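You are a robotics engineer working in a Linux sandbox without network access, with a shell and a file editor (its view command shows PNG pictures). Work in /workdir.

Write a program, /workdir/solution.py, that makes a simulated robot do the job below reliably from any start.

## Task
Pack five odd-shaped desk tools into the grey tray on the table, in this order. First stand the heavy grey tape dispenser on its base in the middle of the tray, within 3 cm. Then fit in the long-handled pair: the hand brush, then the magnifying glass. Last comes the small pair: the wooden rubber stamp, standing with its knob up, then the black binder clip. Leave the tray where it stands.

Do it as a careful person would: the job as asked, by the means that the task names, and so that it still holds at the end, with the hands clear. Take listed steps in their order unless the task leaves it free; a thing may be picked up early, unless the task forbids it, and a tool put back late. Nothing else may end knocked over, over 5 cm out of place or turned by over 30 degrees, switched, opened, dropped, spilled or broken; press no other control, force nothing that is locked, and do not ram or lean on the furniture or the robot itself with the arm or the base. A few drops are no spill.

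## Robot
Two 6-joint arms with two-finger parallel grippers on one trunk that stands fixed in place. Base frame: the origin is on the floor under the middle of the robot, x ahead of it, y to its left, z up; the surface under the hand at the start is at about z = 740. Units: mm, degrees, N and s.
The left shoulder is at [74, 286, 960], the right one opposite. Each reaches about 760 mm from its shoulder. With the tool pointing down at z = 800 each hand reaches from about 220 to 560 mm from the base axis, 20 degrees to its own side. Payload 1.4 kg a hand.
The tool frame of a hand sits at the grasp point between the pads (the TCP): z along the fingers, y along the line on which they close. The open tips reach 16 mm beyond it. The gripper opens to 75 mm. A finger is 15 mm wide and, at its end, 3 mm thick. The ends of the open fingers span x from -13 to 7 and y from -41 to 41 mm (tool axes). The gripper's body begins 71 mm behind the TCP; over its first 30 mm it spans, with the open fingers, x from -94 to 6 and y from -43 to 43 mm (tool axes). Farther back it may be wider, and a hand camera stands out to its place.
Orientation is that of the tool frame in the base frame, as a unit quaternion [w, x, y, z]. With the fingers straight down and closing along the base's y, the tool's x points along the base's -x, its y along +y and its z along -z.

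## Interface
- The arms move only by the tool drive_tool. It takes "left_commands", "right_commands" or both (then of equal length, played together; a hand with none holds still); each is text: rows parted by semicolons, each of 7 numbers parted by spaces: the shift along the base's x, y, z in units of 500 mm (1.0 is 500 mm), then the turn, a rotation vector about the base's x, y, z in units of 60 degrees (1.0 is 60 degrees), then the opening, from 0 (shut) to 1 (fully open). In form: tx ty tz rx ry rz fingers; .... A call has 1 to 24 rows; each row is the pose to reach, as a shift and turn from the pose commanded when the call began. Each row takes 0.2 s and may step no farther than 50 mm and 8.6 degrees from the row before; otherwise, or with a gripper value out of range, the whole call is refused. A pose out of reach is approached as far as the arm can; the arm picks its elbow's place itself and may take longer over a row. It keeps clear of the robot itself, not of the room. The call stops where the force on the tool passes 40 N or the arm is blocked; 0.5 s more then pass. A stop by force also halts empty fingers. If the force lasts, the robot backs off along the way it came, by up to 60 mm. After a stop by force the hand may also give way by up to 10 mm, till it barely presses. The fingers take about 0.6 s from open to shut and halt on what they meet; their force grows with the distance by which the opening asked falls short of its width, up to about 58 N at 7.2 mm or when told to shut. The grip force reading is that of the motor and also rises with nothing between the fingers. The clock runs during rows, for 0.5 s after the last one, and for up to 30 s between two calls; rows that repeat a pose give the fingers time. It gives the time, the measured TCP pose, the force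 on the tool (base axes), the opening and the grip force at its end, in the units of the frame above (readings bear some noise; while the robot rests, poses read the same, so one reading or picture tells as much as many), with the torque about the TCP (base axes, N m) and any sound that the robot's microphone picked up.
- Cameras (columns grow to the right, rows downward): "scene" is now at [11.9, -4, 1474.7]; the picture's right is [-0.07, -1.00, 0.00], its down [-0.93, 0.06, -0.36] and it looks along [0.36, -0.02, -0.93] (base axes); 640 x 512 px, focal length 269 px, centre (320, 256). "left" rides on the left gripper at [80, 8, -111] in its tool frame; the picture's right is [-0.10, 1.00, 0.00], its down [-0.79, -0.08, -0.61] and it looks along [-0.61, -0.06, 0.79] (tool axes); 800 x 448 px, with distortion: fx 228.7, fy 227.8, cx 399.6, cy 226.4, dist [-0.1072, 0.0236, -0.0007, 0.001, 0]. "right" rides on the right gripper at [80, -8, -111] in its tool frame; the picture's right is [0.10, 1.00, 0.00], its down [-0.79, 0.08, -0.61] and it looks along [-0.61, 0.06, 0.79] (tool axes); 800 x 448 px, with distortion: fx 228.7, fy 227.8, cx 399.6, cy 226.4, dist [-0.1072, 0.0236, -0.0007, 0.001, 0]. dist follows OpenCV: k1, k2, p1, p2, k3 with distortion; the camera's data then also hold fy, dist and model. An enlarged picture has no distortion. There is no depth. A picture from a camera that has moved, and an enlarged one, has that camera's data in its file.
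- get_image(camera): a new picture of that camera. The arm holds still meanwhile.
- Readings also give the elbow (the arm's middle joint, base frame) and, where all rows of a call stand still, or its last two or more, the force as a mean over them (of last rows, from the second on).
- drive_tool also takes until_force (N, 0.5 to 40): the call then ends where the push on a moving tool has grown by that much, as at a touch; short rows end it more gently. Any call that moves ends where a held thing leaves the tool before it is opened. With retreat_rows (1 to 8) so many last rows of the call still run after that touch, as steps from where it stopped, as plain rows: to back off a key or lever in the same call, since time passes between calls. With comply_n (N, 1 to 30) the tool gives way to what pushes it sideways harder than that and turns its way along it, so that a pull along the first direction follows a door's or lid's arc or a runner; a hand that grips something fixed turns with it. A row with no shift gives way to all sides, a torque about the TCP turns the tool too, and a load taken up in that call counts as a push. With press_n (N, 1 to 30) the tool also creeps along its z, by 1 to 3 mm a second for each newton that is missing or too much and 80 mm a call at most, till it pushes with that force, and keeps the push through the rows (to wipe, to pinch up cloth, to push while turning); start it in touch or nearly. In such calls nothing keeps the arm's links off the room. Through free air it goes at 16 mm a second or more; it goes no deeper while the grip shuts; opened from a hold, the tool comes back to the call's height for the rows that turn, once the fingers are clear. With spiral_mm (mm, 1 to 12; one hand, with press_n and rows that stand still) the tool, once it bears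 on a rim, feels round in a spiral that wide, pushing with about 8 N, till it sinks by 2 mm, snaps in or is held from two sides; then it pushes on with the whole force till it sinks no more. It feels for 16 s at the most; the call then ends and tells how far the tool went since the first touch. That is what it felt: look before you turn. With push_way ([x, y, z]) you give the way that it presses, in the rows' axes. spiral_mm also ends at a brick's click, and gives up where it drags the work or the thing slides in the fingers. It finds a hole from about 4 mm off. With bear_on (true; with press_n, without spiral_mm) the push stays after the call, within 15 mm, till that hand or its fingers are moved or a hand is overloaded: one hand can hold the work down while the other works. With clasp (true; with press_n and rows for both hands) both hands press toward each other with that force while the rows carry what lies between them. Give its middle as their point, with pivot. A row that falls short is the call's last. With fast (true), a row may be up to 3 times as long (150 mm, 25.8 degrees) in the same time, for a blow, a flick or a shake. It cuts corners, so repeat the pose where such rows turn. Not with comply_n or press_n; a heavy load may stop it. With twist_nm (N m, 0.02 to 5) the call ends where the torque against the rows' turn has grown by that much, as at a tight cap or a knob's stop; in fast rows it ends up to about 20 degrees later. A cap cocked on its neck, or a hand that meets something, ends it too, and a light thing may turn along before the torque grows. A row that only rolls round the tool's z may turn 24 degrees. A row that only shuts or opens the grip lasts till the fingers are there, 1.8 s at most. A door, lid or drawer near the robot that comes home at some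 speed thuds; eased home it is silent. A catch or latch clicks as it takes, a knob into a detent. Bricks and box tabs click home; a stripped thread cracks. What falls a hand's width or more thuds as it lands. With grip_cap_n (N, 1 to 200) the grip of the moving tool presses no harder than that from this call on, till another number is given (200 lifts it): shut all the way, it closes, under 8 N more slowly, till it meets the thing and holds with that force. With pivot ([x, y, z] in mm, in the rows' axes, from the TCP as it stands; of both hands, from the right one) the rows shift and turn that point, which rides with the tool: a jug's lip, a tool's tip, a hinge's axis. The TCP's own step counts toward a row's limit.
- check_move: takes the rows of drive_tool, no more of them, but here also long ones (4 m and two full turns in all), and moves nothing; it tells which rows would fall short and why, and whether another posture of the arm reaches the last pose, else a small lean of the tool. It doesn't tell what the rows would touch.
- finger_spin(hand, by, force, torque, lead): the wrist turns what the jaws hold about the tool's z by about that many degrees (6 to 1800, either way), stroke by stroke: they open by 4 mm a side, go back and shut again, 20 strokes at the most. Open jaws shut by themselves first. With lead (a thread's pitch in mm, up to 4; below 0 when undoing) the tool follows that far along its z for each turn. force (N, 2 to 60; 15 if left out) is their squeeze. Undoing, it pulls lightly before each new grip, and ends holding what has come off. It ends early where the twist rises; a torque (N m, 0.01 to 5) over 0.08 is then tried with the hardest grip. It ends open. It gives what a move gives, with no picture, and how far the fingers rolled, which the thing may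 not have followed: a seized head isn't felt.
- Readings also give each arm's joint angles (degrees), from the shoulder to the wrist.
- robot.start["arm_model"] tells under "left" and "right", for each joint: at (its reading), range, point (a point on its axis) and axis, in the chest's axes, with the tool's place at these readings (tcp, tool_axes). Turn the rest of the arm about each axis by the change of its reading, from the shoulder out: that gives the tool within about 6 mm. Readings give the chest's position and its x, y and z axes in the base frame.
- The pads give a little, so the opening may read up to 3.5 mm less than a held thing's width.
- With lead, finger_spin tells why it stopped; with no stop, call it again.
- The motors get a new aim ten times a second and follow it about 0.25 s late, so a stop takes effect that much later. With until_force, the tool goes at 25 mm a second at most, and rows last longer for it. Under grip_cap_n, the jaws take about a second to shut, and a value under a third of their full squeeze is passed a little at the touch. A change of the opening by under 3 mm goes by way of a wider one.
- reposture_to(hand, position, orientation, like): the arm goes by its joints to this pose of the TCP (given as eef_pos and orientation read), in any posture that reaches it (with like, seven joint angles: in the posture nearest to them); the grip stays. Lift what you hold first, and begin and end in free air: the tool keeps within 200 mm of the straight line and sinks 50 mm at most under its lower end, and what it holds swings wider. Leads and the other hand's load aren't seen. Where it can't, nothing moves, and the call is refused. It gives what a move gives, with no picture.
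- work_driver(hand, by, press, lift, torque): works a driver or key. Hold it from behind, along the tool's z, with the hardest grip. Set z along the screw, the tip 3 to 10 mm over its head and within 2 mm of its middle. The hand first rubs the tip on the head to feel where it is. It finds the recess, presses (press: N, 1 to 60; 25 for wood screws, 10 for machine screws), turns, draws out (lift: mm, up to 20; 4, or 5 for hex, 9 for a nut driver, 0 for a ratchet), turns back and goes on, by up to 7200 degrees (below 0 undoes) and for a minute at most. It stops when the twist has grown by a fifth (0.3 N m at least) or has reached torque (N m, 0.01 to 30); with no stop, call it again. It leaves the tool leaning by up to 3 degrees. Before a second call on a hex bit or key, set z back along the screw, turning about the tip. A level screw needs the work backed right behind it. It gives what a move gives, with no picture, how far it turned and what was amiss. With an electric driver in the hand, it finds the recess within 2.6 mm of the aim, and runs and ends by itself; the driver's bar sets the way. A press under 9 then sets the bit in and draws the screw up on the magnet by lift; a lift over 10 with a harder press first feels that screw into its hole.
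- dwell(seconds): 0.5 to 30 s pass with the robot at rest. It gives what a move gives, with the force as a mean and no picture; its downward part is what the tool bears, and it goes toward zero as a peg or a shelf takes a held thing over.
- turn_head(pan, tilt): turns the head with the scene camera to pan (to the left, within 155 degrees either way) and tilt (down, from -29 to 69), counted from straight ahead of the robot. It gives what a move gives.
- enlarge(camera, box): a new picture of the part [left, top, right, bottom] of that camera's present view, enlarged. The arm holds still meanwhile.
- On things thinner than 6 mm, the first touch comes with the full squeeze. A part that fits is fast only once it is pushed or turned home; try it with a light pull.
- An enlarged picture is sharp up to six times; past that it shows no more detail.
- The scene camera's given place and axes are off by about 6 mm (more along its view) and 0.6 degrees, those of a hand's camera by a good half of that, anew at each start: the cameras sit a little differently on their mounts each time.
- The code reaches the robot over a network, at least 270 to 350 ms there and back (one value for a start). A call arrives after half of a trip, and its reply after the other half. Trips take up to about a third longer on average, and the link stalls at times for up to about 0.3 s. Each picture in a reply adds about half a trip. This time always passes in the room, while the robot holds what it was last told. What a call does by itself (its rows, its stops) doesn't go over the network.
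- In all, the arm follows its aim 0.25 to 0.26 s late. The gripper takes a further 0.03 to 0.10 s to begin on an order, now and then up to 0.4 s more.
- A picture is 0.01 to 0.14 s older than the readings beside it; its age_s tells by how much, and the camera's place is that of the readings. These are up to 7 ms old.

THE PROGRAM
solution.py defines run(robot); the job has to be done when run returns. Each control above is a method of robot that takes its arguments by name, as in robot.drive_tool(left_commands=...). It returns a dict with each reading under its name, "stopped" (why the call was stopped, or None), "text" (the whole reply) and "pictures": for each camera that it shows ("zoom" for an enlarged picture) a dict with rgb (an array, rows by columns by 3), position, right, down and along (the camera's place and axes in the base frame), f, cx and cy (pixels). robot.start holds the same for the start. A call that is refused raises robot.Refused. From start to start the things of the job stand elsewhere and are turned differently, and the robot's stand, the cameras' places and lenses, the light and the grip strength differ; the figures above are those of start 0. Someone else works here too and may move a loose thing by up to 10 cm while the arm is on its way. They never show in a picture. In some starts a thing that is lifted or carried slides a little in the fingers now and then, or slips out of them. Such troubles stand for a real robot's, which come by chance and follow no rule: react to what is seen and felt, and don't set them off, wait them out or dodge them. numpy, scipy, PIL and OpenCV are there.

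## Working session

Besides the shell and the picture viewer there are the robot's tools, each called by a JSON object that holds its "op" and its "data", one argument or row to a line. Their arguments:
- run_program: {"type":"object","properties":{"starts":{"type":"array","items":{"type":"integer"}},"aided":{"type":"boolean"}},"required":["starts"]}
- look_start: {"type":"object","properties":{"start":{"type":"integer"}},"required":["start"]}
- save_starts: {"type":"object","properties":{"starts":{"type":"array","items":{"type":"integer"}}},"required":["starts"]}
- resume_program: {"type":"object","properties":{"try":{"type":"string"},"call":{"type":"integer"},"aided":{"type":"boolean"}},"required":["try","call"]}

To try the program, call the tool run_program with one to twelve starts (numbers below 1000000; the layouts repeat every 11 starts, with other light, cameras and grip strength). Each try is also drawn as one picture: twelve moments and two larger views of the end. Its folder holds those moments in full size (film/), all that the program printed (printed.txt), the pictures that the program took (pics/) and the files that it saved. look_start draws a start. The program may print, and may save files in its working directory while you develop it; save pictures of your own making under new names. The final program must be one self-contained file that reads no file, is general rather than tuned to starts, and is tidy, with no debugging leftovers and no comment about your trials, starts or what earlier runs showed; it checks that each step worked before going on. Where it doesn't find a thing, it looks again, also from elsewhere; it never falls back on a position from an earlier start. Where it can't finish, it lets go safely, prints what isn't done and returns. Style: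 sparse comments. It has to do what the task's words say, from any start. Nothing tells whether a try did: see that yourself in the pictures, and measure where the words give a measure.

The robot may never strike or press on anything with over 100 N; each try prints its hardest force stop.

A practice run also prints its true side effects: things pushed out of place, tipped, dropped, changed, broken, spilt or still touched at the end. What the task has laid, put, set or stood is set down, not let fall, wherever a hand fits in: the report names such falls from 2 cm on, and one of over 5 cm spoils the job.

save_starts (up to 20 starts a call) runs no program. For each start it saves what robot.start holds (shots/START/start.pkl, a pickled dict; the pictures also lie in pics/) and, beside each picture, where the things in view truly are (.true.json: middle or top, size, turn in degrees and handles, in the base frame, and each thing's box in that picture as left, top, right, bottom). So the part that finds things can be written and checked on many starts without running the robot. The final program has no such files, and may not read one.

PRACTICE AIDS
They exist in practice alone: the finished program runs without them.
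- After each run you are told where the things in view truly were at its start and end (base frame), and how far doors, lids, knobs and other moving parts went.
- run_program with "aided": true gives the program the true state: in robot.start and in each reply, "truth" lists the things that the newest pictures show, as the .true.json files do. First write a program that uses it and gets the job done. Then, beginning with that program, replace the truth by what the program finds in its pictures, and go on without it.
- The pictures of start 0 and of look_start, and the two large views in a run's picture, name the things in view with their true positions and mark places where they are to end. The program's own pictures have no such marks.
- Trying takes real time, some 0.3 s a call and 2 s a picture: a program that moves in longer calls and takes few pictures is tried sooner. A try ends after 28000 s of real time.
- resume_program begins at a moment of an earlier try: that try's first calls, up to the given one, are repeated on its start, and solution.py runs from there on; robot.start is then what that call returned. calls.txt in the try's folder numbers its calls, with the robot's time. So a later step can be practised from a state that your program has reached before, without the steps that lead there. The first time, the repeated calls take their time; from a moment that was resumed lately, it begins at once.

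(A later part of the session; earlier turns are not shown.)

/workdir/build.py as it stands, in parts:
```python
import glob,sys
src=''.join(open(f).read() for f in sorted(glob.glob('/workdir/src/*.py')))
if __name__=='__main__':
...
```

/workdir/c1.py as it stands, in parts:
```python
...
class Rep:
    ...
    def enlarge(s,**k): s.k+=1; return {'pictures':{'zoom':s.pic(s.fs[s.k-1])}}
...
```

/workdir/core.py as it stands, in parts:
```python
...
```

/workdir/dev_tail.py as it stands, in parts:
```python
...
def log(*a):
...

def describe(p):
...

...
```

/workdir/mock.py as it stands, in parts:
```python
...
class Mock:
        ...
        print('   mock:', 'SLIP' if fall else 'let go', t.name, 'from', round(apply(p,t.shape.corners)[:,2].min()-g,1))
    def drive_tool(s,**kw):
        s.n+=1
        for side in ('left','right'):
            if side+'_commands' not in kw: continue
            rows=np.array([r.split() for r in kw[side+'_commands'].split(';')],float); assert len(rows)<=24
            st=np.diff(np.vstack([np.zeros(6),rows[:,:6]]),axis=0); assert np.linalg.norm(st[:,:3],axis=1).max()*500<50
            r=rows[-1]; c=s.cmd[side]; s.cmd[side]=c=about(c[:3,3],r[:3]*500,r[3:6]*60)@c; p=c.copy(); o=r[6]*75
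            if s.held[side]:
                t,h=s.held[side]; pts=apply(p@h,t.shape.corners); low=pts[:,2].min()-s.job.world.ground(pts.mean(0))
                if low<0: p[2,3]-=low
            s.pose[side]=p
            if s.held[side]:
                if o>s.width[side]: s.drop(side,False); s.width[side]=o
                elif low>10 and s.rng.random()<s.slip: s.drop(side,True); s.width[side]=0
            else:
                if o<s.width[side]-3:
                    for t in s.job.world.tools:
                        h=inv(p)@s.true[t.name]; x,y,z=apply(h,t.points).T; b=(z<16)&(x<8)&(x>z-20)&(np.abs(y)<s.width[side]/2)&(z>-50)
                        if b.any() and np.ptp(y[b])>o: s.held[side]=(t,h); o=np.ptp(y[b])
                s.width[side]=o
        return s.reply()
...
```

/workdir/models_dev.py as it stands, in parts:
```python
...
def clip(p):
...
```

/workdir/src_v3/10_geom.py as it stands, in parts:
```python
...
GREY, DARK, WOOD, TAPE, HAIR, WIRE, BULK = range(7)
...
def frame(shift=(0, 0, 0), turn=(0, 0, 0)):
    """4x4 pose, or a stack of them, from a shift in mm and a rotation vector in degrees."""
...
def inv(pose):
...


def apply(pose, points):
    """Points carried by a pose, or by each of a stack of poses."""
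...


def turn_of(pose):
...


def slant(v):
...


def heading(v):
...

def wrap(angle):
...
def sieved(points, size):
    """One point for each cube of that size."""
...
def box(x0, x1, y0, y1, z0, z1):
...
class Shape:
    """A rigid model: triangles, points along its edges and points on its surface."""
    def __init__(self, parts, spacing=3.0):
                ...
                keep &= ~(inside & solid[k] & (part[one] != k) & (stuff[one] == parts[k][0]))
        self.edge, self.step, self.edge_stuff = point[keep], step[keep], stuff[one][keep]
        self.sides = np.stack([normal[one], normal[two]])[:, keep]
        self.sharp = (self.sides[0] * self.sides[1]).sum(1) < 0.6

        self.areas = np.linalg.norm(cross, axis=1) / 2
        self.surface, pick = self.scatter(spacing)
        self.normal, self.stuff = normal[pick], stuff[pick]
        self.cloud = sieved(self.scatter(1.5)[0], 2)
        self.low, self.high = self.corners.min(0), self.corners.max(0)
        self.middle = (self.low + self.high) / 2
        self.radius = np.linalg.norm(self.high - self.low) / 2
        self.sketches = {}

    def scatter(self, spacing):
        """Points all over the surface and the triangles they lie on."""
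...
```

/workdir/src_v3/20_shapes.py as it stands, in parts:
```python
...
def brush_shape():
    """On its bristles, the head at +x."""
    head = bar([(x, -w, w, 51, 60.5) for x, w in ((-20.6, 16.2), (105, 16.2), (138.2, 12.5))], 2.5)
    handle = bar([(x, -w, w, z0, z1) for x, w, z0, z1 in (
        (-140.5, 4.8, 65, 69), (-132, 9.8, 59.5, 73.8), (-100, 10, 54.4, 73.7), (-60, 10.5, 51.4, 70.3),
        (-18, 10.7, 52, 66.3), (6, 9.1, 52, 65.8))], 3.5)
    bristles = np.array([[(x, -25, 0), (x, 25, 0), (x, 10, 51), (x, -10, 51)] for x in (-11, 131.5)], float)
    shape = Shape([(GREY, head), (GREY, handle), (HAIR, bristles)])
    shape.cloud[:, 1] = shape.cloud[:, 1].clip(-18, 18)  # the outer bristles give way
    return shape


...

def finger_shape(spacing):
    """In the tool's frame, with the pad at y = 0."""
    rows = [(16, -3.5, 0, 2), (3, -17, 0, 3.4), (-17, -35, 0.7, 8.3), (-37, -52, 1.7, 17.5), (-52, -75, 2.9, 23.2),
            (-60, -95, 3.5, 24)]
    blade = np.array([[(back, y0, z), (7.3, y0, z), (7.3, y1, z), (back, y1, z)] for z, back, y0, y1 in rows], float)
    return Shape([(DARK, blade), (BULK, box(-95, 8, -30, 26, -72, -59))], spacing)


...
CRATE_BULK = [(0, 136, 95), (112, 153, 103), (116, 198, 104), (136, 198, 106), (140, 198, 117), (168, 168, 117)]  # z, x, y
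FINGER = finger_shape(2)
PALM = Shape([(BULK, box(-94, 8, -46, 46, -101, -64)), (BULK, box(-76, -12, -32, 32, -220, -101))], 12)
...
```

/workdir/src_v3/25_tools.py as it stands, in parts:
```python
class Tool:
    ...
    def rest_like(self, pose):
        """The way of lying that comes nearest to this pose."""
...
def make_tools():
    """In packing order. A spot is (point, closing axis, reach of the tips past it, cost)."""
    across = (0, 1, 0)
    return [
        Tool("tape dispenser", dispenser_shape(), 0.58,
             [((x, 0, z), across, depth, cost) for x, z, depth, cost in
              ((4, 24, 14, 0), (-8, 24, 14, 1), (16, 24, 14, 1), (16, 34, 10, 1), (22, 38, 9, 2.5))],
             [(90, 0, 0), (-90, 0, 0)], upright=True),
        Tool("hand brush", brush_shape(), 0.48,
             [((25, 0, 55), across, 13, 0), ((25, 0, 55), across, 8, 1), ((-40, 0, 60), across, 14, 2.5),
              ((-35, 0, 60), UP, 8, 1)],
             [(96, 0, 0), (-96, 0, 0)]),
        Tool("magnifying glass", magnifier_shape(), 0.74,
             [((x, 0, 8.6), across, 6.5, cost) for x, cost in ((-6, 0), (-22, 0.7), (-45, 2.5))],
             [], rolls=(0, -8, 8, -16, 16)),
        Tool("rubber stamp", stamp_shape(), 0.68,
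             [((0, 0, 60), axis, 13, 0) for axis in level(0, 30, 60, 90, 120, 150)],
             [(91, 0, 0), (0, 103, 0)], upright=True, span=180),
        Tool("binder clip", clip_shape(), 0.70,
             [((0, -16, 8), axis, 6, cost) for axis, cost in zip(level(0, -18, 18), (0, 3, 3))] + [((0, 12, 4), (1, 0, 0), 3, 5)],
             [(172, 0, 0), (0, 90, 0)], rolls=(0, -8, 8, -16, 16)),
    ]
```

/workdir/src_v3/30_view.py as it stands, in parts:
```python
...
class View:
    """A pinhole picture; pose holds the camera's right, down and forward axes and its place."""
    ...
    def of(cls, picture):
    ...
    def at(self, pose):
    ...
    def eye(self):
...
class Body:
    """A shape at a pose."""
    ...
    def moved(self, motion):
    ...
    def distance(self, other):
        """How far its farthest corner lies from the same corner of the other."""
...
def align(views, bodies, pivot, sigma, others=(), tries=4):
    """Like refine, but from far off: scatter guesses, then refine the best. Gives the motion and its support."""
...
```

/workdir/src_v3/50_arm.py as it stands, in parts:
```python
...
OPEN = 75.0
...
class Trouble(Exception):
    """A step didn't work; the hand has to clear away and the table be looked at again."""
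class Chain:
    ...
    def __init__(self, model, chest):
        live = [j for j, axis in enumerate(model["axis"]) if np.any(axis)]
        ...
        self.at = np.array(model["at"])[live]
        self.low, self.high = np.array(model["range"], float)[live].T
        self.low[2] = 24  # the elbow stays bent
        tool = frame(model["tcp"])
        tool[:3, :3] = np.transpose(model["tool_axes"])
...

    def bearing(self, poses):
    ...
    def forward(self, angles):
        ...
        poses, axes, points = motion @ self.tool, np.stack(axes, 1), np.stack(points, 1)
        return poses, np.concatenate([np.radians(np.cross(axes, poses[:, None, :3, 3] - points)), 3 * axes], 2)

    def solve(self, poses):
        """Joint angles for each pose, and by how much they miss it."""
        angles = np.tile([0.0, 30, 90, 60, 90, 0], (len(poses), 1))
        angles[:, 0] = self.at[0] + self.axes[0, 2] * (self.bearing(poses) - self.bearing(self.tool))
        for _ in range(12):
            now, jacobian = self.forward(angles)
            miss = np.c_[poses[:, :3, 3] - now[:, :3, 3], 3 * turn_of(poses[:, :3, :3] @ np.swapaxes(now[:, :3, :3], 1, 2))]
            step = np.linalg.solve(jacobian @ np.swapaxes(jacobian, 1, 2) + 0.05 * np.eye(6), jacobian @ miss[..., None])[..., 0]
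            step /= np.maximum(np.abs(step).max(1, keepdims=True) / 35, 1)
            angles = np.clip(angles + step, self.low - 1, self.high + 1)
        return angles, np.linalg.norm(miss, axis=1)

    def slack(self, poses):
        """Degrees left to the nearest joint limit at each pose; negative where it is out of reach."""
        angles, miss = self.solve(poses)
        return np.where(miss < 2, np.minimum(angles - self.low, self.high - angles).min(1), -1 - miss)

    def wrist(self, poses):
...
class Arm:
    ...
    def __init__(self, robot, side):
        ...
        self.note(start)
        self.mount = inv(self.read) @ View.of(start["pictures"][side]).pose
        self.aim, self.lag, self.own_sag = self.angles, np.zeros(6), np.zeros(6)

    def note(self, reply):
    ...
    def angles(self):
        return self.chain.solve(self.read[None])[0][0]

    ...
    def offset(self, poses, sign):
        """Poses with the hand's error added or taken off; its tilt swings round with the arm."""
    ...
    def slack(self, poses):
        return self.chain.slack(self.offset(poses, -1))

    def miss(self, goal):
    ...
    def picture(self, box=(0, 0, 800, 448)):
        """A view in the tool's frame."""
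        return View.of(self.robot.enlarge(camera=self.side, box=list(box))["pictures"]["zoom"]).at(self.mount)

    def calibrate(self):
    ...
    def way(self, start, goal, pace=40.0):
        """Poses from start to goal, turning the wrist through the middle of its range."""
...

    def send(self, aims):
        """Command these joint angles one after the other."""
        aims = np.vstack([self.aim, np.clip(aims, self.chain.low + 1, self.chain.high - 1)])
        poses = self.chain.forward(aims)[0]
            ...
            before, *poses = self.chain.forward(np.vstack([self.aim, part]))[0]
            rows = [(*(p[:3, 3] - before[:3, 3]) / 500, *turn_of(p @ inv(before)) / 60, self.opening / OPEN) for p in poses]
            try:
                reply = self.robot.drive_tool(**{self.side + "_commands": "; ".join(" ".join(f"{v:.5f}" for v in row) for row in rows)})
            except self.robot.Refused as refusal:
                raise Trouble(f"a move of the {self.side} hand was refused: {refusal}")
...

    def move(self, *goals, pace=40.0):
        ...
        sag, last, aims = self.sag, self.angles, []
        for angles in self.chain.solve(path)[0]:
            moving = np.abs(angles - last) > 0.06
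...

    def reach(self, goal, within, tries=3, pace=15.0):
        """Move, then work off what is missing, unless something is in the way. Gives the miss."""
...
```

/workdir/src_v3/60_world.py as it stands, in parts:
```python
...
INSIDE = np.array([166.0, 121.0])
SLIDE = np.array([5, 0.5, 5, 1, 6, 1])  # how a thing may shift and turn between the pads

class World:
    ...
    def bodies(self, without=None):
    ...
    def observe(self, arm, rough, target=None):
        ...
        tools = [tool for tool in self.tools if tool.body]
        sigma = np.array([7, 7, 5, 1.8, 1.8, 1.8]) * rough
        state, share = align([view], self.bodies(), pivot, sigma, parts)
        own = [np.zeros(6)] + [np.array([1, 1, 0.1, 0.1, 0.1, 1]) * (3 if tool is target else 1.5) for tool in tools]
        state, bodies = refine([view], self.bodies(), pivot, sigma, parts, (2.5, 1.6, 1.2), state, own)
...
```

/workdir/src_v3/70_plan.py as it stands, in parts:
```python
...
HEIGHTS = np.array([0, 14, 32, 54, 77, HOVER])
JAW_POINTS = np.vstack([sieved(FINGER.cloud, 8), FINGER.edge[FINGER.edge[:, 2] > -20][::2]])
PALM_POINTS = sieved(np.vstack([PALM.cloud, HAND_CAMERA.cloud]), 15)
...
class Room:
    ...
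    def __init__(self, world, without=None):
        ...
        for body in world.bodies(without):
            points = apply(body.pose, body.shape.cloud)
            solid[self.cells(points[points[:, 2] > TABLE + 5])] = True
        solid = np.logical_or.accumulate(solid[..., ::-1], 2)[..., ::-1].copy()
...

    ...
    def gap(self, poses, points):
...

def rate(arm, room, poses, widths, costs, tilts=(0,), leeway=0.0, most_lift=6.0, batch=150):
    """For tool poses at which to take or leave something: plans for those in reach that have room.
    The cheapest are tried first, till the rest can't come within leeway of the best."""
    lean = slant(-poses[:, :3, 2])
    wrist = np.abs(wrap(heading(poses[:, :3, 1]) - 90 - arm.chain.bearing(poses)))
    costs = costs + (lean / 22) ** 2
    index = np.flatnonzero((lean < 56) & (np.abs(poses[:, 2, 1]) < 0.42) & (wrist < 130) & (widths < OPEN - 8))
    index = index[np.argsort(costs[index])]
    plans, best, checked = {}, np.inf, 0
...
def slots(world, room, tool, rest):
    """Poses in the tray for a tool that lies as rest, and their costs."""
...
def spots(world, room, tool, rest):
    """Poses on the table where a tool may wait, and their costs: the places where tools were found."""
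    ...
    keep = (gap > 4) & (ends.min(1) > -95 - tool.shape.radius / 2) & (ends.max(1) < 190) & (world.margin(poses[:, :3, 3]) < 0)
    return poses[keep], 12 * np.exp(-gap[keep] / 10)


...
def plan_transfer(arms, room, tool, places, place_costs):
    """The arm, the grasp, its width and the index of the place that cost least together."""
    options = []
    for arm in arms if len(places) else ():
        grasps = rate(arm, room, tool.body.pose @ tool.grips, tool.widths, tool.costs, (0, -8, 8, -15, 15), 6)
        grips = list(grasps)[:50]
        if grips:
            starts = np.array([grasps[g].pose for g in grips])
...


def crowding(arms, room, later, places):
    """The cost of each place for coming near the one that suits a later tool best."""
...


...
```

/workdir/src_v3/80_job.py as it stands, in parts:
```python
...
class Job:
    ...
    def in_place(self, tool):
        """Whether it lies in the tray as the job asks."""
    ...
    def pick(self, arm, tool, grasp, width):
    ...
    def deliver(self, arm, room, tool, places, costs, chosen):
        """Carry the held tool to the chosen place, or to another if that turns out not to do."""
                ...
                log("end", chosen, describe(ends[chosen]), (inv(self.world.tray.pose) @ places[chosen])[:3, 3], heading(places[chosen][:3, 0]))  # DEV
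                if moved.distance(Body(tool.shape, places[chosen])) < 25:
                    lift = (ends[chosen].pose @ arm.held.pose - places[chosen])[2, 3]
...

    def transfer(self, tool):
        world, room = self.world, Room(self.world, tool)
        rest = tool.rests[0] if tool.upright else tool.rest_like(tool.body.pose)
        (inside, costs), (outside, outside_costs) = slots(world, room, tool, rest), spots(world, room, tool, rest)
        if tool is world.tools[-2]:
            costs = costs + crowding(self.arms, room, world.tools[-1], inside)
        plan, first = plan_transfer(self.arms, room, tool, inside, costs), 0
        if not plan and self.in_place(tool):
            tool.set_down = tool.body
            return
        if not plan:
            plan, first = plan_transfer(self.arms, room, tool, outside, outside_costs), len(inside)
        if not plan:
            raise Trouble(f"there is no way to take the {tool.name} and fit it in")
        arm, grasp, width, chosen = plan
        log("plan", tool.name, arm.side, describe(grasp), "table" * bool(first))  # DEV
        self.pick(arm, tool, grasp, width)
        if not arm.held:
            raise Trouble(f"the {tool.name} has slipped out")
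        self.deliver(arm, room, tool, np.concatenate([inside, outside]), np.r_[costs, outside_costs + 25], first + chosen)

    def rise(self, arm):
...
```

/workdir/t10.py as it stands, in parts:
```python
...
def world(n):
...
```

```bash
cd /workdir; export OMP_NUM_THREADS=1 OPENBLAS_NUM_THREADS=1; cat > ed.py <<'E'
def sub(f, a, b):
    p='/workdir/src/'+f; s=open(p).read(); assert s.count(a)==1,(f,a,s.count(a)); open(p,'w').write(s.replace(a,b))
E
python - <<'E'
from ed import sub
A='50_arm.py'
sub(A,'''        self.low, self.high = np.array(model["range"], float)[live].T
        self.low[2] = 24  # the elbow stays bent
''','''        self.limits = np.array(model["range"], float)[live].T
        self.easy = self.limits.copy()
        self.easy[0, 2], self.easy[1, 3] = 30, 77  # the elbow stays bent, the wrist off its stop
''')
sub(A,'''    def solve(self, poses):
        """Joint angles for each pose, and by how much they miss it."""
        angles = np.tile([0.0, 30, 90, 60, 90, 0], (len(poses), 1))
        angles[:, 0] = self.at[0] + self.axes[0, 2] * (self.bearing(poses) - self.bearing(self.tool))
        for _ in range(12):
            now, jacobian = self.forward(angles)
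            miss = np.c_[poses[:, :3, 3] - now[:, :3, 3], 3 * turn_of(poses[:, :3, :3] @ np.swapaxes(now[:, :3, :3], 1, 2))]
            step = np.linalg.solve(jacobian @ np.swapaxes(jacobian, 1, 2) + 0.05 * np.eye(6), jacobian @ miss[..., None])[..., 0]
            step /= np.maximum(np.abs(step).max(1, keepdims=True) / 35, 1)
            angles = np.clip(angles + step, self.low - 1, self.high + 1)
        return angles, np.linalg.norm(miss, axis=1)

    def slack(self, poses):
        """Degrees left to the nearest joint limit at each pose; negative where it is out of reach."""
        angles, miss = self.solve(poses)
        return np.where(miss < 2, np.minimum(angles - self.low, self.high - angles).min(1), -1 - miss)
''','''    def solve(self, poses, low, high):
        """Joint angles within limits for each pose, and by how much they miss it. Out of reach, the tool leans."""
        angles = np.tile([0.0, 30, 90, 60, 90, 0], (len(poses), 1))
        angles[:, 0] = self.at[0] + self.axes[0, 2] * (self.bearing(poses) - self.bearing(self.tool))
        for _ in range(12):
            now, jacobian = self.forward(angles)
            miss = np.c_[poses[:, :3, 3] - now[:, :3, 3], turn_of(poses[:, :3, :3] @ np.swapaxes(now[:, :3, :3], 1, 2))]
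            for _ in range(3):
                normal = jacobian @ np.swapaxes(jacobian, 1, 2) + 0.01 * np.eye(6)
                step = np.linalg.solve(normal, jacobian @ miss[..., None])[..., 0]
                jacobian[(angles <= low) & (step < 0) | (angles >= high) & (step > 0)] = 0
            step /= np.maximum(np.abs(step).max(1, keepdims=True) / 35, 1)
            angles = np.clip(angles + step, low, high)
        return angles, np.linalg.norm(miss, axis=1)

    def slack(self, poses):
        """Degrees left to the nearest joint limit at each pose; negative where it is out of reach."""
        angles, miss = self.solve(poses, *self.easy)
        return np.where(miss < 1, np.abs(angles[:, None] - self.easy).min((1, 2)), -miss)
''')
sub(A,"poses[:, None, :3, 3] - points)), 3 * axes], 2)","poses[:, None, :3, 3] - points)), axes], 2)")
sub(A,"self.chain.solve(self.read[None])[0][0]","self.chain.solve(self.read[None], *self.chain.limits)[0][0]")
sub(A,"np.clip(aims, self.chain.low + 1, self.chain.high - 1)","np.clip(aims, *self.chain.limits + [[1], [-1]])")
sub(A,"for angles in self.chain.solve(path)[0]:","for angles in self.chain.solve(path, *self.chain.easy)[0]:")
sub(A,'''        self.mount = inv(self.read) @ View.of(start["pictures"][side]).pose
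''','''        self.mount = self.read_mount = inv(self.read) @ View.of(start["pictures"][side]).pose
        self.barred = []  # poses at which the arm would meet the robot's body
''')
sub(A,'''        return self.chain.slack(self.offset(poses, -1))
''','''        slack = self.chain.slack(self.offset(poses, -1))
        for pose in self.barred:
            apart = inv(pose) @ poses
            slack[(np.linalg.norm(apart[:, :3, 3], axis=1) < 35) & (np.linalg.norm(turn_of(apart), axis=1) < 18)] = 0
        return slack

    def fits(self, pose):
        """Ask the robot whether the arm keeps clear of its body there, with some room to spare."""
        now = self.chain.forward(self.aim[None])[0][0]
        path = self.way(now, frame((-12, 0, 0)) @ self.offset(pose, -1), 15)
        path = path[np.linspace(0, len(path) - 1, 4).astype(int)]
        with suppress(self.robot.Refused):
            text = self.robot.check_move(**self.commands(now, path))["text"]
            if "robot's body" in text and "4 (" in text:
                log("barred", self.side, pose[:3, 3], text)  # DEV
                self.barred.append(pose)
                return False
        return True
''')
sub(A,'''        """A view in the tool's frame."""
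        return View.of(self.robot.enlarge(camera=self.side, box=list(box))["pictures"]["zoom"]).at(self.mount)
''','''        """A view in the tool's frame, taken once the hand has come to rest."""
        for _ in range(4):
            view = View.of(self.robot.enlarge(camera=self.side, box=list(box))["pictures"]["zoom"])
            before, self.read = self.read, view.pose @ inv(self.read_mount)
            log("settled", self.read[:3, 3] - before[:3, 3], turn_of(self.read @ inv(before)))  # DEV
            if np.linalg.norm(self.read[:3, 3] - before[:3, 3]) < 4.5:
                break
            self.note(self.robot.dwell(seconds=1))
        return view.at(self.mount)
''')
sub(A,'''    def send(self, aims):''','''    def commands(self, start, poses):
        rows = [(*(p[:3, 3] - start[:3, 3]) / 500, *turn_of(p @ inv(start)) / 60, self.opening / OPEN) for p in poses]
        return {self.side + "_commands": "; ".join(" ".join(f"{value:.5f}" for value in row) for row in rows)}

    def send(self, aims):''')
sub(A,'''            rows = [(*(p[:3, 3] - before[:3, 3]) / 500, *turn_of(p @ inv(before)) / 60, self.opening / OPEN) for p in poses]
            try:
                reply = self.robot.drive_tool(**{self.side + "_commands": "; ".join(" ".join(f"{v:.5f}" for v in row) for row in rows)})
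''','''            try:
                reply = self.robot.drive_tool(**self.commands(before, poses))
''')
W='60_world.py'
sub(W,'''        sigma = np.array([7, 7, 5, 1.8, 1.8, 1.8]) * rough
        state, share = align([view], self.bodies(), pivot, sigma, parts)
''','''        sigma, wide = DRIFT * rough, DRIFT * (rough + 1)
        (state, share), (other, better) = (align([view], self.bodies(), pivot, s, parts) for s in (sigma, wide))
        if better > share + 0.05:
            log("wide", state, share, other, better)  # DEV
            state, sigma = other, wide
''')
sub(W,'''SLIDE = np''','''DRIFT = np.array([7, 7, 5, 1.8, 1.8, 1.8])  # how far a hand may be from where its motors say
SLIDE = np''')
T='25_tools.py'
sub(T,'''    shape.cloud[:, 1] = shape.cloud[:, 1].clip(-18, 18)  # the outer bristles give way
''','''    shape.cloud[:, 1] = shape.cloud[:, 1].clip(-18, 18)  # the outer bristles give way
    shape.berth = np.vstack([shape.cloud + (0, side, 2) for side in (-5, 5)])  # it tips easily
''')
sub('20_shapes.py','''        self.cloud = sieved(self.scatter(1.5)[0], 2)''','''        self.cloud = self.berth = sieved(self.scatter(1.5)[0], 2)''')
sub(T,'''def finger_shape(spacing):
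    """In the tool's frame, with the pad at y = 0."""''','''def finger_shape():
    """In the tool's frame, with the pad at y = 0."""''')
sub(T,'''    return Shape([(DARK, blade), (BULK, box(-95, 8, -30, 26, -72, -59))], spacing)
''','''    shape = Shape([(DARK, blade), (BULK, box(-95, 8, -30, 26, -72, -59))], 2)
    shape.berth = np.vstack([shape.cloud, Shape([(BULK, blade[[0, -1]])], 12).cloud])
    return shape
''')
sub(T,"FINGER = finger_shape(2)","FINGER = finger_shape()")
sub(T,"[(91, 0, 0), (0, 103, 0)], upright","[(91, 0, 0), (-91, 0, 0), (0, 103, 0), (0, -103, 0)], upright")
sub(T,"[(172, 0, 0), (0, 90, 0)], rolls","[(172, 0, 0), (83, 0, 0), (0, 90, 0)], rolls")
P='70_plan.py'
sub(P,"sieved(FINGER.cloud, 8)","sieved(FINGER.berth, 8)")
sub(P,"points = apply(body.pose, body.shape.cloud)\n","points = apply(body.pose, body.shape.berth)\n")
sub(P,'''    return poses[keep], 12 * np.exp(-gap[keep] / 10)
''','''    facing = 4 * (1 + poses[:, 0, 2]) * tool.upright  # a fallen one is easiest to raise with its top toward the robot
    return poses[keep], (12 * np.exp(-gap / 10) + facing)[keep]
''')
sub(P,'''    options = []
    for arm in arms if len(places) else ():
        grasps = rate(arm, room, tool.body.pose @ tool.grips, tool.widths, tool.costs, (0, -8, 8, -15, 15), 6)
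''','''    options = []
    for arm in arms if len(places) else ():
        costs = np.where(leanable(places[0] @ tool.grips), tool.costs, np.inf)
        grasps = rate(arm, room, tool.body.pose @ tool.grips, tool.widths, costs, (0, -8, 8, -15, 15), 6)
''')
sub(P,'''    lean = slant(-poses[:, :3, 2])
    wrist = np.abs(wrap(heading(poses[:, :3, 1]) - 90 - arm.chain.bearing(poses)))
    costs = costs + (lean / 22) ** 2
    index = np.flatnonzero((lean < 56) & (np.abs(poses[:, 2, 1]) < 0.42) & (wrist < 130) & (widths < OPEN - 8))
''','''    wrist = np.abs(wrap(heading(poses[:, :3, 1]) - 90 - arm.chain.bearing(poses)))
    costs = costs + (slant(-poses[:, :3, 2]) / 22) ** 2
    index = np.flatnonzero(leanable(poses) & np.isfinite(costs) & (wrist < 130) & (widths < OPEN - 8))
''')
sub(P,'''def rate(arm''','''def leanable(poses):
    return (slant(-poses[:, :3, 2]) < 62) & (np.abs(poses[:, 2, 1]) < 0.42)


def rate(arm''')
sub(P,'''def crowding(''','''def plan_checked(arms, room, tool, places, place_costs):
    """The best plan at whose ends the arm keeps clear of the robot."""
    for _ in range(8):
        plan = plan_transfer(arms, room, tool, places, place_costs)
        if not plan:
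            break
        arm, grasp, _, place = plan
        if arm.fits(grasp.pose) and arm.fits(places[place] @ inv(tool.body.pose) @ grasp.pose):
            return plan
    return None


def crowding(''')
J='80_job.py'
sub(J,'''        rest = tool.rests[0] if tool.upright else tool.rest_like(tool.body.pose)
        (inside, costs), (outside, outside_costs) = slots(world, room, tool, rest), spots(world, room, tool, rest)
        if tool is world.tools[-2]:
            costs = costs + crowding(self.arms, room, world.tools[-1], inside)
        plan, first = plan_transfer(self.arms, room, tool, inside, costs), 0
        if not plan and self.in_place(tool):
            tool.set_down = tool.body
            return
        if not plan:
            plan, first = plan_transfer(self.arms, room, tool, outside, outside_costs), len(inside)
        if not plan:
            raise Trouble(f"there is no way to take the {tool.name} and fit it in")
        arm, grasp, width, chosen = plan
        log("plan", tool.name, arm.side, describe(grasp), "table" * bool(first))  # DEV
        self.pick(arm, tool, grasp, width)
        if not arm.held:
            raise Trouble(f"the {tool.name} has slipped out")
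        self.deliver(arm, room, tool, np.concatenate([inside, outside]), np.r_[costs, outside_costs + 25], first + chosen)
''','''        lying = tool.rest_like(tool.body.pose)
        rest = tool.rests[0] if tool.upright else lying
        places, costs = map(list, zip(slots(world, room, tool, rest), spots(world, room, tool, rest), spots(world, room, tool, lying)))
        if tool is world.tools[-2]:
            costs[0] = costs[0] + crowding(self.arms, room, world.tools[-1], places[0])
        for stage in range(3):
            plan = plan_checked(self.arms, room, tool, places[stage], costs[stage])
            if plan:
                break
            if self.in_place(tool):
                tool.set_down = tool.body
                return
        else:
            raise Trouble(f"there is no way to take the {tool.name} and fit it in")
        arm, grasp, width, chosen = plan
        log("plan", tool.name, arm.side, describe(grasp), "table" * stage)  # DEV
        self.pick(arm, tool, grasp, width)
        if not arm.held:
            raise Trouble(f"the {tool.name} has slipped out")
        costs = np.concatenate([cost + 25 * k for k, cost in enumerate(costs)])
        self.deliver(arm, room, tool, np.concatenate(places), costs, chosen + sum(map(len, places[:stage])))
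''')
sub(J,'''    def transfer(self, tool):
''','''    def transfer(self, tool):
        """Take a tool into the tray or, if no grip allows that, to a spot on the table where one may."""
''')
sub(J,'''                if moved.distance(Body(tool.shape, places[chosen])) < 25:''','''                if arm.fits(ends[chosen].pose) and moved.distance(Body(tool.shape, places[chosen])) < 25:''')
E
sed -i 's/    def drive_tool(s,\*\*kw):/    def check_move(s,**kw): return dict(text="every row is in reach")\n    def drive_tool(s,**kw):/' mock.py
(python t10.py 0 1 2 3 4 5 > /tmp/p4a.txt 2>&1 &) ; python t10.py 6 7 8 9 10 > /tmp/p4b.txt; sleep 20; cat /tmp/p4a.txt /tmp/p4b.txt
```

```text
-- 0
ta r 0+0s w57 z26 (c0.4 yaw-90 lean10 open75) (c1.1 yaw-12 lean10 open75) [ 11. -12.] -12 0.0
ha l 1+0s w32 z58 (c0.8 yaw0 lean10 open58) (c2.4 yaw-5 lean10 open58) [ 3. 69.] -5 0.2
ma l 2+1s w16 z18 (c0.4 yaw71 lean10 open42) (c5.2 yaw-75 lean10 open42) [-123.  -21.] -75 3.6
ru r 3+1s w31 z62 (c0.9 yaw-66 lean20 open57) (c3.4 yaw45 lean20 open57) [114. -66.] 45 0.6
bi r 1+2s w14 z18 (c7.0 yaw18 lean10 open32) (c8.9 yaw-15 lean10 open32) [-18. -75.] 75 0.2
-- 1
ta r 0+0s w57 z26 (c1.0 yaw-90 lean10 open75 tilt8) (c2.7 yaw-12 lean10 open75) [ 11. -12.] -12 0.0
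ha l 1+0s w21 z62 (c6.3 yaw0 lean10 open33) (c7.6 yaw-10 lean10 open47) [ 0. 69.] -10 0.3
ma l 2+0s w16 z18 (c0.3 yaw-31 lean10 open42) (c3.1 yaw-75 lean10 open42) [-120.  -18.] -75 1.9
ru r 3+0s w31 z62 (c2.1 yaw60 lean30 open57) (c5.4 yaw15 lean30 open57) [120. -60.] -105 0.4
bi r 1+2s w14 z18 (c6.3 yaw-53 lean10 open40) (c9.0 yaw0 lean10 open32) [-12. -81.] -90 0.2
-- 2
ta r 0+0s w57 z26 (c0.3 yaw-90 lean10 open75) (c1.0 yaw-11 lean10 open75) [ 11. -12.] -11 0.0
ha l 1+0s w32 z58 (c0.4 yaw0 lean10 open58) (c1.3 yaw1 lean10 open58) [ 3. 69.] 1 0.2
ma l 2+0s w16 z18 (c0.3 yaw-24 lean10 open42) (c3.7 yaw-4 lean10 open34) [-54. -72.] 176 0.9
ru r 3+1s w30 z62 (c0.9 yaw6 lean20 open56) (c2.4 yaw31 lean20 open56) [117. -63.] -119 0.3
bi r 1+1s w32 z19 (c1.5 yaw41 lean20 open58) (c4.3 yaw106 lean20 open50) [-129.   15.] 16 0.6
-- 3
ta r 0+0s w57 z26 (c0.4 yaw-90 lean10 open75) (c1.8 yaw-12 lean10 open75) [ 11. -12.] -12 0.0
ha l 1+0s w32 z58 (c0.7 yaw0 lean10 open58) (c1.7 yaw-5 lean10 open58) [ 3. 69.] -5 0.2
ma l 1+0s w16 z18 (c0.2 yaw19 lean0 open42) (c4.6 yaw-75 lean0 open42) [-123.  -21.] -75 3.6
ru r 4+1s w30 z62 (c0.9 yaw20 lean20 open56) (c3.2 yaw30 lean20 open56) [111. -66.] -120 0.5
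bi r 1+3s w32 z18 (c2.5 yaw-37 lean0 open44) (c8.6 yaw60 lean0 open44) [-27. -75.] -30 0.8
-- 4
ta r 0+0s w57 z26 (c5.1 yaw-90 lean10 open69 tilt8) (c6.4 yaw-12 lean10 open75) [ 11. -12.] -12 0.0
ha l 1+0s w32 z58 (c0.7 yaw0 lean10 open58) (c1.7 yaw-5 lean10 open58) [ 3. 69.] -5 0.2
ma l 1+0s w16 z18 (c0.3 yaw-27 lean10 open42) (c4.1 yaw-5 lean10 open28) [-51. -72.] 175 0.9
ru r 3+0s w30 z62 (c0.9 yaw8 lean20 open56) (c3.0 yaw30 lean20 open56) [111. -66.] 60 0.3
bi r 1+1s w14 z18 (c6.4 yaw22 lean10 open32) (c8.1 yaw75 lean10 open40) [-126.   18.] 165 0.2
-- 5
ta r 0+0s w57 z26 (c6.8 yaw-90 lean10 open69 tilt8) (c7.5 yaw-12 lean10 open75) [ 11. -12.] -12 0.0
ha l 1+0s w21 z62 (c4.6 yaw-1 lean10 open33) (c5.3 yaw-10 lean10 open47) [ 3. 66.] -10 0.2
ma l 2+0s w16 z18 (c0.1 yaw3 lean0 open42) (c3.1 yaw-75 lean0 open34) [-120.  -18.] -75 2.3
ru r 2+0s w30 z62 (c0.9 yaw-4 lean20 open56) (c2.7 yaw45 lean20 open56) [120. -60.] -105 0.3
bi r 1+1s w32 z18 (c0.3 yaw79 lean10 open58) (c2.5 yaw90 lean10 open58) [-21. -78.] 0 0.8
-- 6
ta r 0+0s w57 z26 (c2.0 yaw-90 lean10 open75 tilt8) (c3.5 yaw-12 lean10 open75) [ 11. -12.] -12 0.0
ha l 1+0s w32 z58 (c0.5 yaw9 lean10 open58) (c1.4 yaw-5 lean10 open58) [ 3. 69.] -5 0.2
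ma l 2+0s w16 z19 (c1.3 yaw17 lean20 open42) (c4.4 yaw-10 lean20 open34) [-54. -75.] 170 0.9
ru r 3+0s w30 z62 (c0.9 yaw6 lean20 open56) (c2.9 yaw30 lean20 open56) [111. -66.] 60 0.3
bi r 1+1s w32 z18 (c1.6 yaw-41 lean0 open50 tilt8) (c5.6 yaw165 lean0 open44) [-114.    9.] -105 0.4
-- 7
ta r 0+0s w57 z26 (c1.0 yaw-90 lean10 open75 tilt8) (c2.9 yaw-12 lean10 open75) [ 11. -12.] -12 0.0
ha l 1+0s w32 z57 (c1.3 yaw0 lean20 open58) (c2.7 yaw-5 lean20 open58) [ 3. 69.] -5 0.2
ma l 2+0s w16 z19 (c2.0 yaw-59 lean20 open42 tilt8) (c7.1 yaw-10 lean20 open34) [-54. -75.] 170 0.9
ru r 2+1s w31 z62 (c1.9 yaw46 lean30 open57) (c4.9 yaw15 lean30 open57) [120. -60.] 75 0.2
bi r 1+1s w32 z18 (c0.9 yaw-33 lean0 open50) (c3.6 yaw-15 lean0 open50) [-111.   12.] -105 0.3
-- 8
ta r 0+0s w57 z26 (c0.5 yaw-90 lean10 open75) (c1.9 yaw-12 lean10 open75) [ 11. -12.] -12 0.0
ha l 1+0s w32 z58 (c0.6 yaw-3 lean10 open58) (c1.6 yaw-5 lean10 open58) [ 3. 69.] -5 0.2
ma l 1+0s w16 z18 (c0.3 yaw24 lean10 open42) (c4.7 yaw-75 lean10 open42) [-123.  -21.] -75 3.6
ru r 3+1s w30 z62 (c0.9 yaw54 lean20 open56) (c3.3 yaw30 lean20 open56) [111. -66.] 60 0.6
bi r 1+1s w32 z18 (c0.3 yaw88 lean10 open58) (c2.7 yaw90 lean10 open58) [-21. -78.] 0 0.8
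-- 9
ta r 0+0s w57 z26 (c0.5 yaw-90 lean10 open75) (c1.2 yaw-12 lean10 open75) [ 11. -12.] -12 0.0
ha l 1+0s w21 z62 (c6.2 yaw-2 lean10 open33) (c7.1 yaw-10 lean10 open47) [ 3. 66.] -10 0.2
ma l 1+0s w16 z18 (c0.3 yaw-103 lean0 open42) (c4.5 yaw-75 lean0 open34) [-120.  -18.] -75 2.3
ru r 3+1s w31 z62 (c0.9 yaw-70 lean20 open57) (c3.5 yaw45 lean20 open57) [114. -66.] 45 0.6
bi r 1+2s w32 z18 (c1.2 yaw-76 lean10 open58) (c4.3 yaw90 lean10 open58) [-21. -78.] 0 0.8
-- 10
ta r 0+0s w57 z40 (c3.9 yaw90 lean10 open75 tilt-8) (c6.1 yaw-12 lean10 open75) [ 11. -12.] 168 0.0
ha l 1+0s w32 z57 (c1.3 yaw0 lean20 open58) (c2.8 yaw-5 lean20 open58) [ 3. 69.] -5 0.2
ma l 2+0s w16 z18 (c1.0 yaw43 lean10 open42 tilt-8) (c5.2 yaw-65 lean10 open34) [-108.  -24.] -65 2.8
ru r 3+1s w31 z62 (c1.9 yaw25 lean30 open57) (c4.9 yaw15 lean30 open57) [120. -60.] -105 0.4
bi r 1+2s w32 z18 (c0.3 yaw-86 lean10 open58) (c5.7 yaw90 lean10 open44) [-12. -78.] 0 1.0Traceback (most recent call last):
  File "<stdin>", line 108, in <module>
  File "/workdir/ed.py", line 2, in sub
    p='/workdir/src/'+f; s=open(p).read(); assert s.count(a)==1,(f,a,s.count(a)); open(p,'w').write(s.replace(a,b))
                                                  ^^^^^^^^^^^^^
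AssertionError: ('25_tools.py', '    shape.cloud[:, 1] = shape.cloud[:, 1].clip(-18, 18)  # the outer bristles give way\n', 0)
```

```bash
cd /workdir; export OMP_NUM_THREADS=1 OPENBLAS_NUM_THREADS=1; cat > ed.py <<'E'
import glob
def sub(a, b):
    hits=[p for p in glob.glob('/workdir/src/*.py') if a in open(p).read()]
    assert len(hits)==1,(a,hits); s=open(hits[0]).read(); assert s.count(a)==1,(a,s.count(a)); open(hits[0],'w').write(s.replace(a,b))
E
python - <<'E'
from ed import sub
sub('''    shape.cloud[:, 1] = shape.cloud[:, 1].clip(-18, 18)  # the outer bristles give way
''','''    shape.cloud[:, 1] = shape.cloud[:, 1].clip(-18, 18)  # the outer bristles give way
    shape.berth = np.vstack([shape.cloud + (0, side, 2) for side in (-5, 5)])  # it tips easily
''')
sub('''        self.cloud = sieved(self.scatter(1.5)[0], 2)''','''        self.cloud = self.berth = sieved(self.scatter(1.5)[0], 2)''')
sub('''def finger_shape(spacing):''','''def finger_shape():''')
sub('''    return Shape([(DARK, blade), (BULK, box(-95, 8, -30, 26, -72, -59))], spacing)
''','''    shape = Shape([(DARK, blade), (BULK, box(-95, 8, -30, 26, -72, -59))], 2)
    shape.berth = np.vstack([shape.cloud, Shape([(BULK, blade[[0, -1]])], 12).cloud])
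    return shape
''')
sub("FINGER = finger_shape(2)","FINGER = finger_shape()")
sub("[(91, 0, 0), (0, 103, 0)], upright","[(91, 0, 0), (-91, 0, 0), (0, 103, 0), (0, -103, 0)], upright")
sub("[(172, 0, 0), (0, 90, 0)], rolls","[(172, 0, 0), (83, 0, 0), (0, 90, 0)], rolls")
sub("sieved(FINGER.cloud, 8)","sieved(FINGER.berth, 8)")
sub("            points = apply(body.pose, body.shape.cloud)\n","            points = apply(body.pose, body.shape.berth)\n")
sub('''    return poses[keep], 12 * np.exp(-gap[keep] / 10)
''','''    facing = 4 * (1 + poses[:, 0, 2]) * tool.upright  # a fallen one is easiest to raise with its top toward the robot
    return poses[keep], (12 * np.exp(-gap / 10) + facing)[keep]
''')
sub('''    options = []
    for arm in arms if len(places) else ():
        grasps = rate(arm, room, tool.body.pose @ tool.grips, tool.widths, tool.costs, (0, -8, 8, -15, 15), 6)
''','''    options = []
    for arm in arms if len(places) else ():
        costs = np.where(leanable(places[0] @ tool.grips), tool.costs, np.inf)
        grasps = rate(arm, room, tool.body.pose @ tool.grips, tool.widths, costs, (0, -8, 8, -15, 15), 6)
''')
sub('''    lean = slant(-poses[:, :3, 2])
    wrist = np.abs(wrap(heading(poses[:, :3, 1]) - 90 - arm.chain.bearing(poses)))
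    costs = costs + (lean / 22) ** 2
    index = np.flatnonzero((lean < 56) & (np.abs(poses[:, 2, 1]) < 0.42) & (wrist < 130) & (widths < OPEN - 8))
''','''    wrist = np.abs(wrap(heading(poses[:, :3, 1]) - 90 - arm.chain.bearing(poses)))
    costs = costs + (slant(-poses[:, :3, 2]) / 22) ** 2
    index = np.flatnonzero(leanable(poses) & np.isfinite(costs) & (wrist < 130) & (widths < OPEN - 8))
''')
sub('''def rate(arm''','''def leanable(poses):
    return (slant(-poses[:, :3, 2]) < 62) & (np.abs(poses[:, 2, 1]) < 0.42)


def rate(arm''')
sub('''def crowding(''','''def plan_checked(arms, room, tool, places, place_costs):
    """The best plan at whose ends the arm keeps clear of the robot."""
    for _ in range(8):
        plan = plan_transfer(arms, room, tool, places, place_costs)
        if not plan:
            break
        arm, grasp, _, place = plan
        if arm.fits(grasp.pose) and arm.fits(places[place] @ inv(tool.body.pose) @ grasp.pose):
            return plan
    return None


def crowding(''')
sub('''        rest = tool.rests[0] if tool.upright else tool.rest_like(tool.body.pose)
        (inside, costs), (outside, outside_costs) = slots(world, room, tool, rest), spots(world, room, tool, rest)
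        if tool is world.tools[-2]:
            costs = costs + crowding(self.arms, room, world.tools[-1], inside)
        plan, first = plan_transfer(self.arms, room, tool, inside, costs), 0
        if not plan and self.in_place(tool):
            tool.set_down = tool.body
            return
        if not plan:
            plan, first = plan_transfer(self.arms, room, tool, outside, outside_costs), len(inside)
        if not plan:
            raise Trouble(f"there is no way to take the {tool.name} and fit it in")
        arm, grasp, width, chosen = plan
        log("plan", tool.name, arm.side, describe(grasp), "table" * bool(first))  # DEV
        self.pick(arm, tool, grasp, width)
        if not arm.held:
            raise Trouble(f"the {tool.name} has slipped out")
        self.deliver(arm, room, tool, np.concatenate([inside, outside]), np.r_[costs, outside_costs + 25], first + chosen)
''','''        lying = tool.rest_like(tool.body.pose)
        rest = tool.rests[0] if tool.upright else lying
        choices = slots(world, room, tool, rest), spots(world, room, tool, rest), spots(world, room, tool, lying)
        places, costs = map(list, zip(*choices))
        if tool is world.tools[-2]:
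            costs[0] = costs[0] + crowding(self.arms, room, world.tools[-1], places[0])
        for stage in range(3):
            plan = plan_checked(self.arms, room, tool, places[stage], costs[stage])
            if plan:
                break
            if self.in_place(tool):
                tool.set_down = tool.body
                return
        else:
            raise Trouble(f"there is no way to take the {tool.name} and fit it in")
        arm, grasp, width, chosen = plan
        log("plan", tool.name, arm.side, describe(grasp), "table" * stage)  # DEV
        self.pick(arm, tool, grasp, width)
        if not arm.held:
            raise Trouble(f"the {tool.name} has slipped out")
        costs = np.concatenate([cost + 25 * k for k, cost in enumerate(costs)])
        self.deliver(arm, room, tool, np.concatenate(places), costs, chosen + sum(map(len, places[:stage])))
''')
sub('''    def transfer(self, tool):
''','''    def transfer(self, tool):
        """Take a tool into the tray or, if no grip allows that, to a spot on the table where one may."""
''')
sub('''                if moved.distance(Body(tool.shape, places[chosen])) < 25:''','''                if arm.fits(ends[chosen].pose) and moved.distance(Body(tool.shape, places[chosen])) < 25:''')
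E
(python t10.py 0 1 2 3 4 5 > /tmp/p4a.txt 2>&1 &) ; python t10.py 6 7 8 9 10 > /tmp/p4b.txt; sleep 20; cat /tmp/p4a.txt /tmp/p4b.txt
```

```text
-- 0
ta r 0+0s w57 z26 (c0.4 yaw-90 lean10 open75) (c1.1 yaw-12 lean10 open75) [ 11. -12.] -12 0.0
ha l 1+0s w32 z58 (c1.0 yaw0 lean10 open50) (c2.6 yaw-10 lean10 open58) [ 0. 69.] -10 0.3
ma l 1+1s w16 z18 (c0.4 yaw71 lean10 open42) (c4.6 yaw-75 lean10 open42) [-120.  -21.] -75 3.0
ru r 3+0s w31 z62 (c0.9 yaw-66 lean20 open57) (c3.3 yaw45 lean20 open57) [114. -66.] 45 0.5
bi r 1+2s w14 z18 (c7.2 yaw18 lean10 open32) (c9.5 yaw90 lean10 open32) [-33. -78.] 180 0.6
-- 1
ta r 0+0s w57 z26 (c1.0 yaw-90 lean10 open75 tilt8) (c2.7 yaw-12 lean10 open75) [ 11. -12.] -12 0.0
ha l 0+0s w21 z62 (c7.3 yaw0 lean10 open33) (c8.6 yaw-10 lean10 open47) [ 0. 69.] -10 0.3
ma l 1+0s w16 z18 (c0.3 yaw-31 lean10 open42) (c4.1 yaw-75 lean10 open42) [-120.  -21.] -75 3.0
ru r 3+0s w31 z62 (c2.1 yaw60 lean30 open57) (c5.4 yaw15 lean30 open57) [120. -60.] -105 0.4
bi r 1+2s w14 z18 (c6.3 yaw-53 lean10 open40) (c9.0 yaw0 lean10 open32) [-12. -81.] -90 0.2
-- 2
ta r 0+0s w57 z26 (c0.3 yaw-90 lean10 open75) (c1.0 yaw-11 lean10 open75) [ 11. -12.] -11 0.0
ha l 1+0s w32 z58 (c0.6 yaw0 lean10 open58) (c1.5 yaw1 lean10 open58) [ 3. 66.] 1 0.2
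ma l 2+0s w16 z18 (c0.3 yaw-24 lean10 open42) (c3.7 yaw-4 lean10 open34) [-54. -72.] 176 0.9
ru r 3+0s w31 z63 (c0.3 yaw-54 lean10 open57) (c2.4 yaw91 lean10 open57) [-114.    6.] 1 0.6
bi r 1+2s w32 z19 (c1.6 yaw41 lean20 open58) (c4.8 yaw-29 lean20 open58) [123. -66.] -119 0.5
-- 3
ta r 0+0s w57 z26 (c0.4 yaw-90 lean10 open75) (c1.8 yaw-12 lean10 open75) [ 11. -12.] -12 0.0
ha l 1+0s w32 z58 (c0.9 yaw0 lean10 open50) (c2.0 yaw-5 lean10 open58) [ 3. 69.] -5 0.2
ma l 1+0s w16 z18 (c0.3 yaw19 lean10 open42) (c5.2 yaw-70 lean10 open34) [-117.  -24.] -70 4.0
ru r 3+1s w30 z62 (c0.9 yaw20 lean20 open56) (c3.5 yaw30 lean20 open56) [111. -66.] -120 0.9
bi r 1+3s w14 z18 (c5.8 yaw-37 lean10 open40) (c8.9 yaw0 lean10 open26) [ -3. -81.] -90 0.2
-- 4
ta r 0+0s w57 z26 (c5.1 yaw-90 lean10 open69 tilt8) (c6.4 yaw-12 lean10 open75) [ 11. -12.] -12 0.0
ha l 1+0s w32 z58 (c0.9 yaw0 lean10 open50) (c2.0 yaw-5 lean10 open58) [ 3. 69.] -5 0.2
ma l 2+0s w16 z18 (c0.3 yaw-27 lean10 open42) (c4.1 yaw-5 lean10 open28) [-51. -72.] 175 0.9
ru r 3+0s w30 z63 (c0.3 yaw8 lean10 open56) (c2.1 yaw75 lean10 open56) [-126.   18.] 105 1.1
bi r 1+2s w32 z19 (c5.3 yaw22 lean30 open44) (c9.6 yaw75 lean30 open50) [117. -66.] 165 0.2
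-- 5
ta r 0+0s w57 z26 (c6.8 yaw-90 lean10 open69 tilt8) (c7.5 yaw-12 lean10 open75) [ 11. -12.] -12 0.0
ha l 1+0s w21 z62 (c4.7 yaw-1 lean0 open39) (c5.6 yaw-10 lean0 open47) [ 3. 66.] -10 0.2
ma l 2+0s w16 z18 (c0.1 yaw3 lean0 open42) (c3.8 yaw-75 lean0 open42) [-120.  -21.] -75 3.0
ru r 3+1s w30 z62 (c0.9 yaw-4 lean20 open56) (c2.6 yaw45 lean20 open56) [120. -60.] -105 0.3
bi r 1+1s w32 z18 (c0.3 yaw79 lean10 open58) (c3.2 yaw90 lean10 open50) [-30. -78.] 0 0.6
-- 6
ta r 0+0s w57 z26 (c2.0 yaw-90 lean10 open75 tilt8) (c3.5 yaw-12 lean10 open75) [ 11. -12.] -12 0.0
ha l 1+0s w32 z58 (c0.5 yaw9 lean10 open58) (c1.5 yaw-5 lean10 open58) [ 3. 69.] -5 0.2
ma l 1+0s w16 z19 (c1.3 yaw17 lean20 open42) (c4.4 yaw-10 lean20 open34) [-54. -75.] 170 0.9
ru r 3+1s w30 z62 (c0.9 yaw6 lean20 open56) (c2.9 yaw30 lean20 open56) [111. -66.] 60 0.3
bi r 0+2s w32 z18 (c1.6 yaw-41 lean0 open50 tilt8) (c7.5 yaw165 lean0 open44) [-114.    9.] -105 0.4
-- 7
ta r 0+0s w57 z26 (c1.0 yaw-90 lean10 open75 tilt8) (c2.9 yaw-12 lean10 open75) [ 11. -12.] -12 0.0
ha l 1+0s w32 z57 (c1.5 yaw0 lean20 open50) (c2.9 yaw-5 lean20 open58) [ 3. 69.] -5 0.2
ma l 1+0s w16 z19 (c2.0 yaw-59 lean20 open42 tilt8) (c7.1 yaw-10 lean20 open34) [-54. -75.] 170 0.9
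ru r 3+1s w31 z62 (c1.9 yaw46 lean30 open57) (c4.9 yaw15 lean30 open57) [120. -60.] 75 0.2
bi r 1+2s w32 z18 (c1.9 yaw-33 lean10 open50) (c6.6 yaw-15 lean10 open44) [-114.    9.] -105 0.4
-- 8
ta r 0+0s w57 z26 (c0.5 yaw-90 lean10 open75) (c1.9 yaw-12 lean10 open75) [ 11. -12.] -12 0.0
ha l 1+0s w32 z58 (c0.9 yaw-3 lean10 open50) (c1.9 yaw-5 lean10 open58) [ 3. 69.] -5 0.2
ma l 1+0s w16 z18 (c0.3 yaw24 lean10 open42) (c5.3 yaw-70 lean10 open34) [-117.  -24.] -70 4.0
ru r 3+1s w30 z62 (c0.9 yaw54 lean20 open56) (c3.3 yaw30 lean20 open56) [111. -66.] 60 0.6
bi r 1+2s w32 z18 (c0.3 yaw88 lean10 open58) (c3.7 yaw90 lean10 open50) [-21. -78.] 0 0.8
-- 9
ta r 0+0s w57 z26 (c0.5 yaw-90 lean10 open75) (c1.2 yaw-12 lean10 open75) [ 11. -12.] -12 0.0
ha l 1+0s w21 z62 (c7.2 yaw-2 lean10 open33) (c8.1 yaw-10 lean10 open47) [ 3. 66.] -10 0.2
ma l 2+0s w16 z19 (c1.3 yaw77 lean20 open42) (c4.5 yaw-10 lean20 open34) [-54. -75.] 170 0.9
ru r 3+0s w31 z62 (c0.9 yaw-70 lean20 open57) (c3.2 yaw45 lean20 open57) [114. -66.] 45 0.4
bi r 0+1s w32 z18 (c1.2 yaw-76 lean10 open58) (c3.7 yaw-15 lean10 open50) [-114.    9.] -105 0.4
-- 10
ta r 0+0s w57 z40 (c3.9 yaw90 lean10 open75 tilt-8) (c6.1 yaw-12 lean10 open75) [ 11. -12.] 168 0.0
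ha l 1+0s w32 z57 (c1.5 yaw0 lean20 open50) (c2.9 yaw-5 lean20 open58) [ 3. 69.] -5 0.2
ma l 1+0s w19 z18 (c1.5 yaw43 lean10 open45) (c5.5 yaw-65 lean10 open45) [-108.  -24.] -65 3.0
ru r 3+1s w31 z62 (c1.9 yaw25 lean30 open57) (c4.9 yaw15 lean30 open57) [120. -60.] -105 0.4
bi r 1+2s w32 z18 (c0.3 yaw-86 lean10 open58) (c5.7 yaw90 lean10 open44) [-12. -78.] 0 1.0
```

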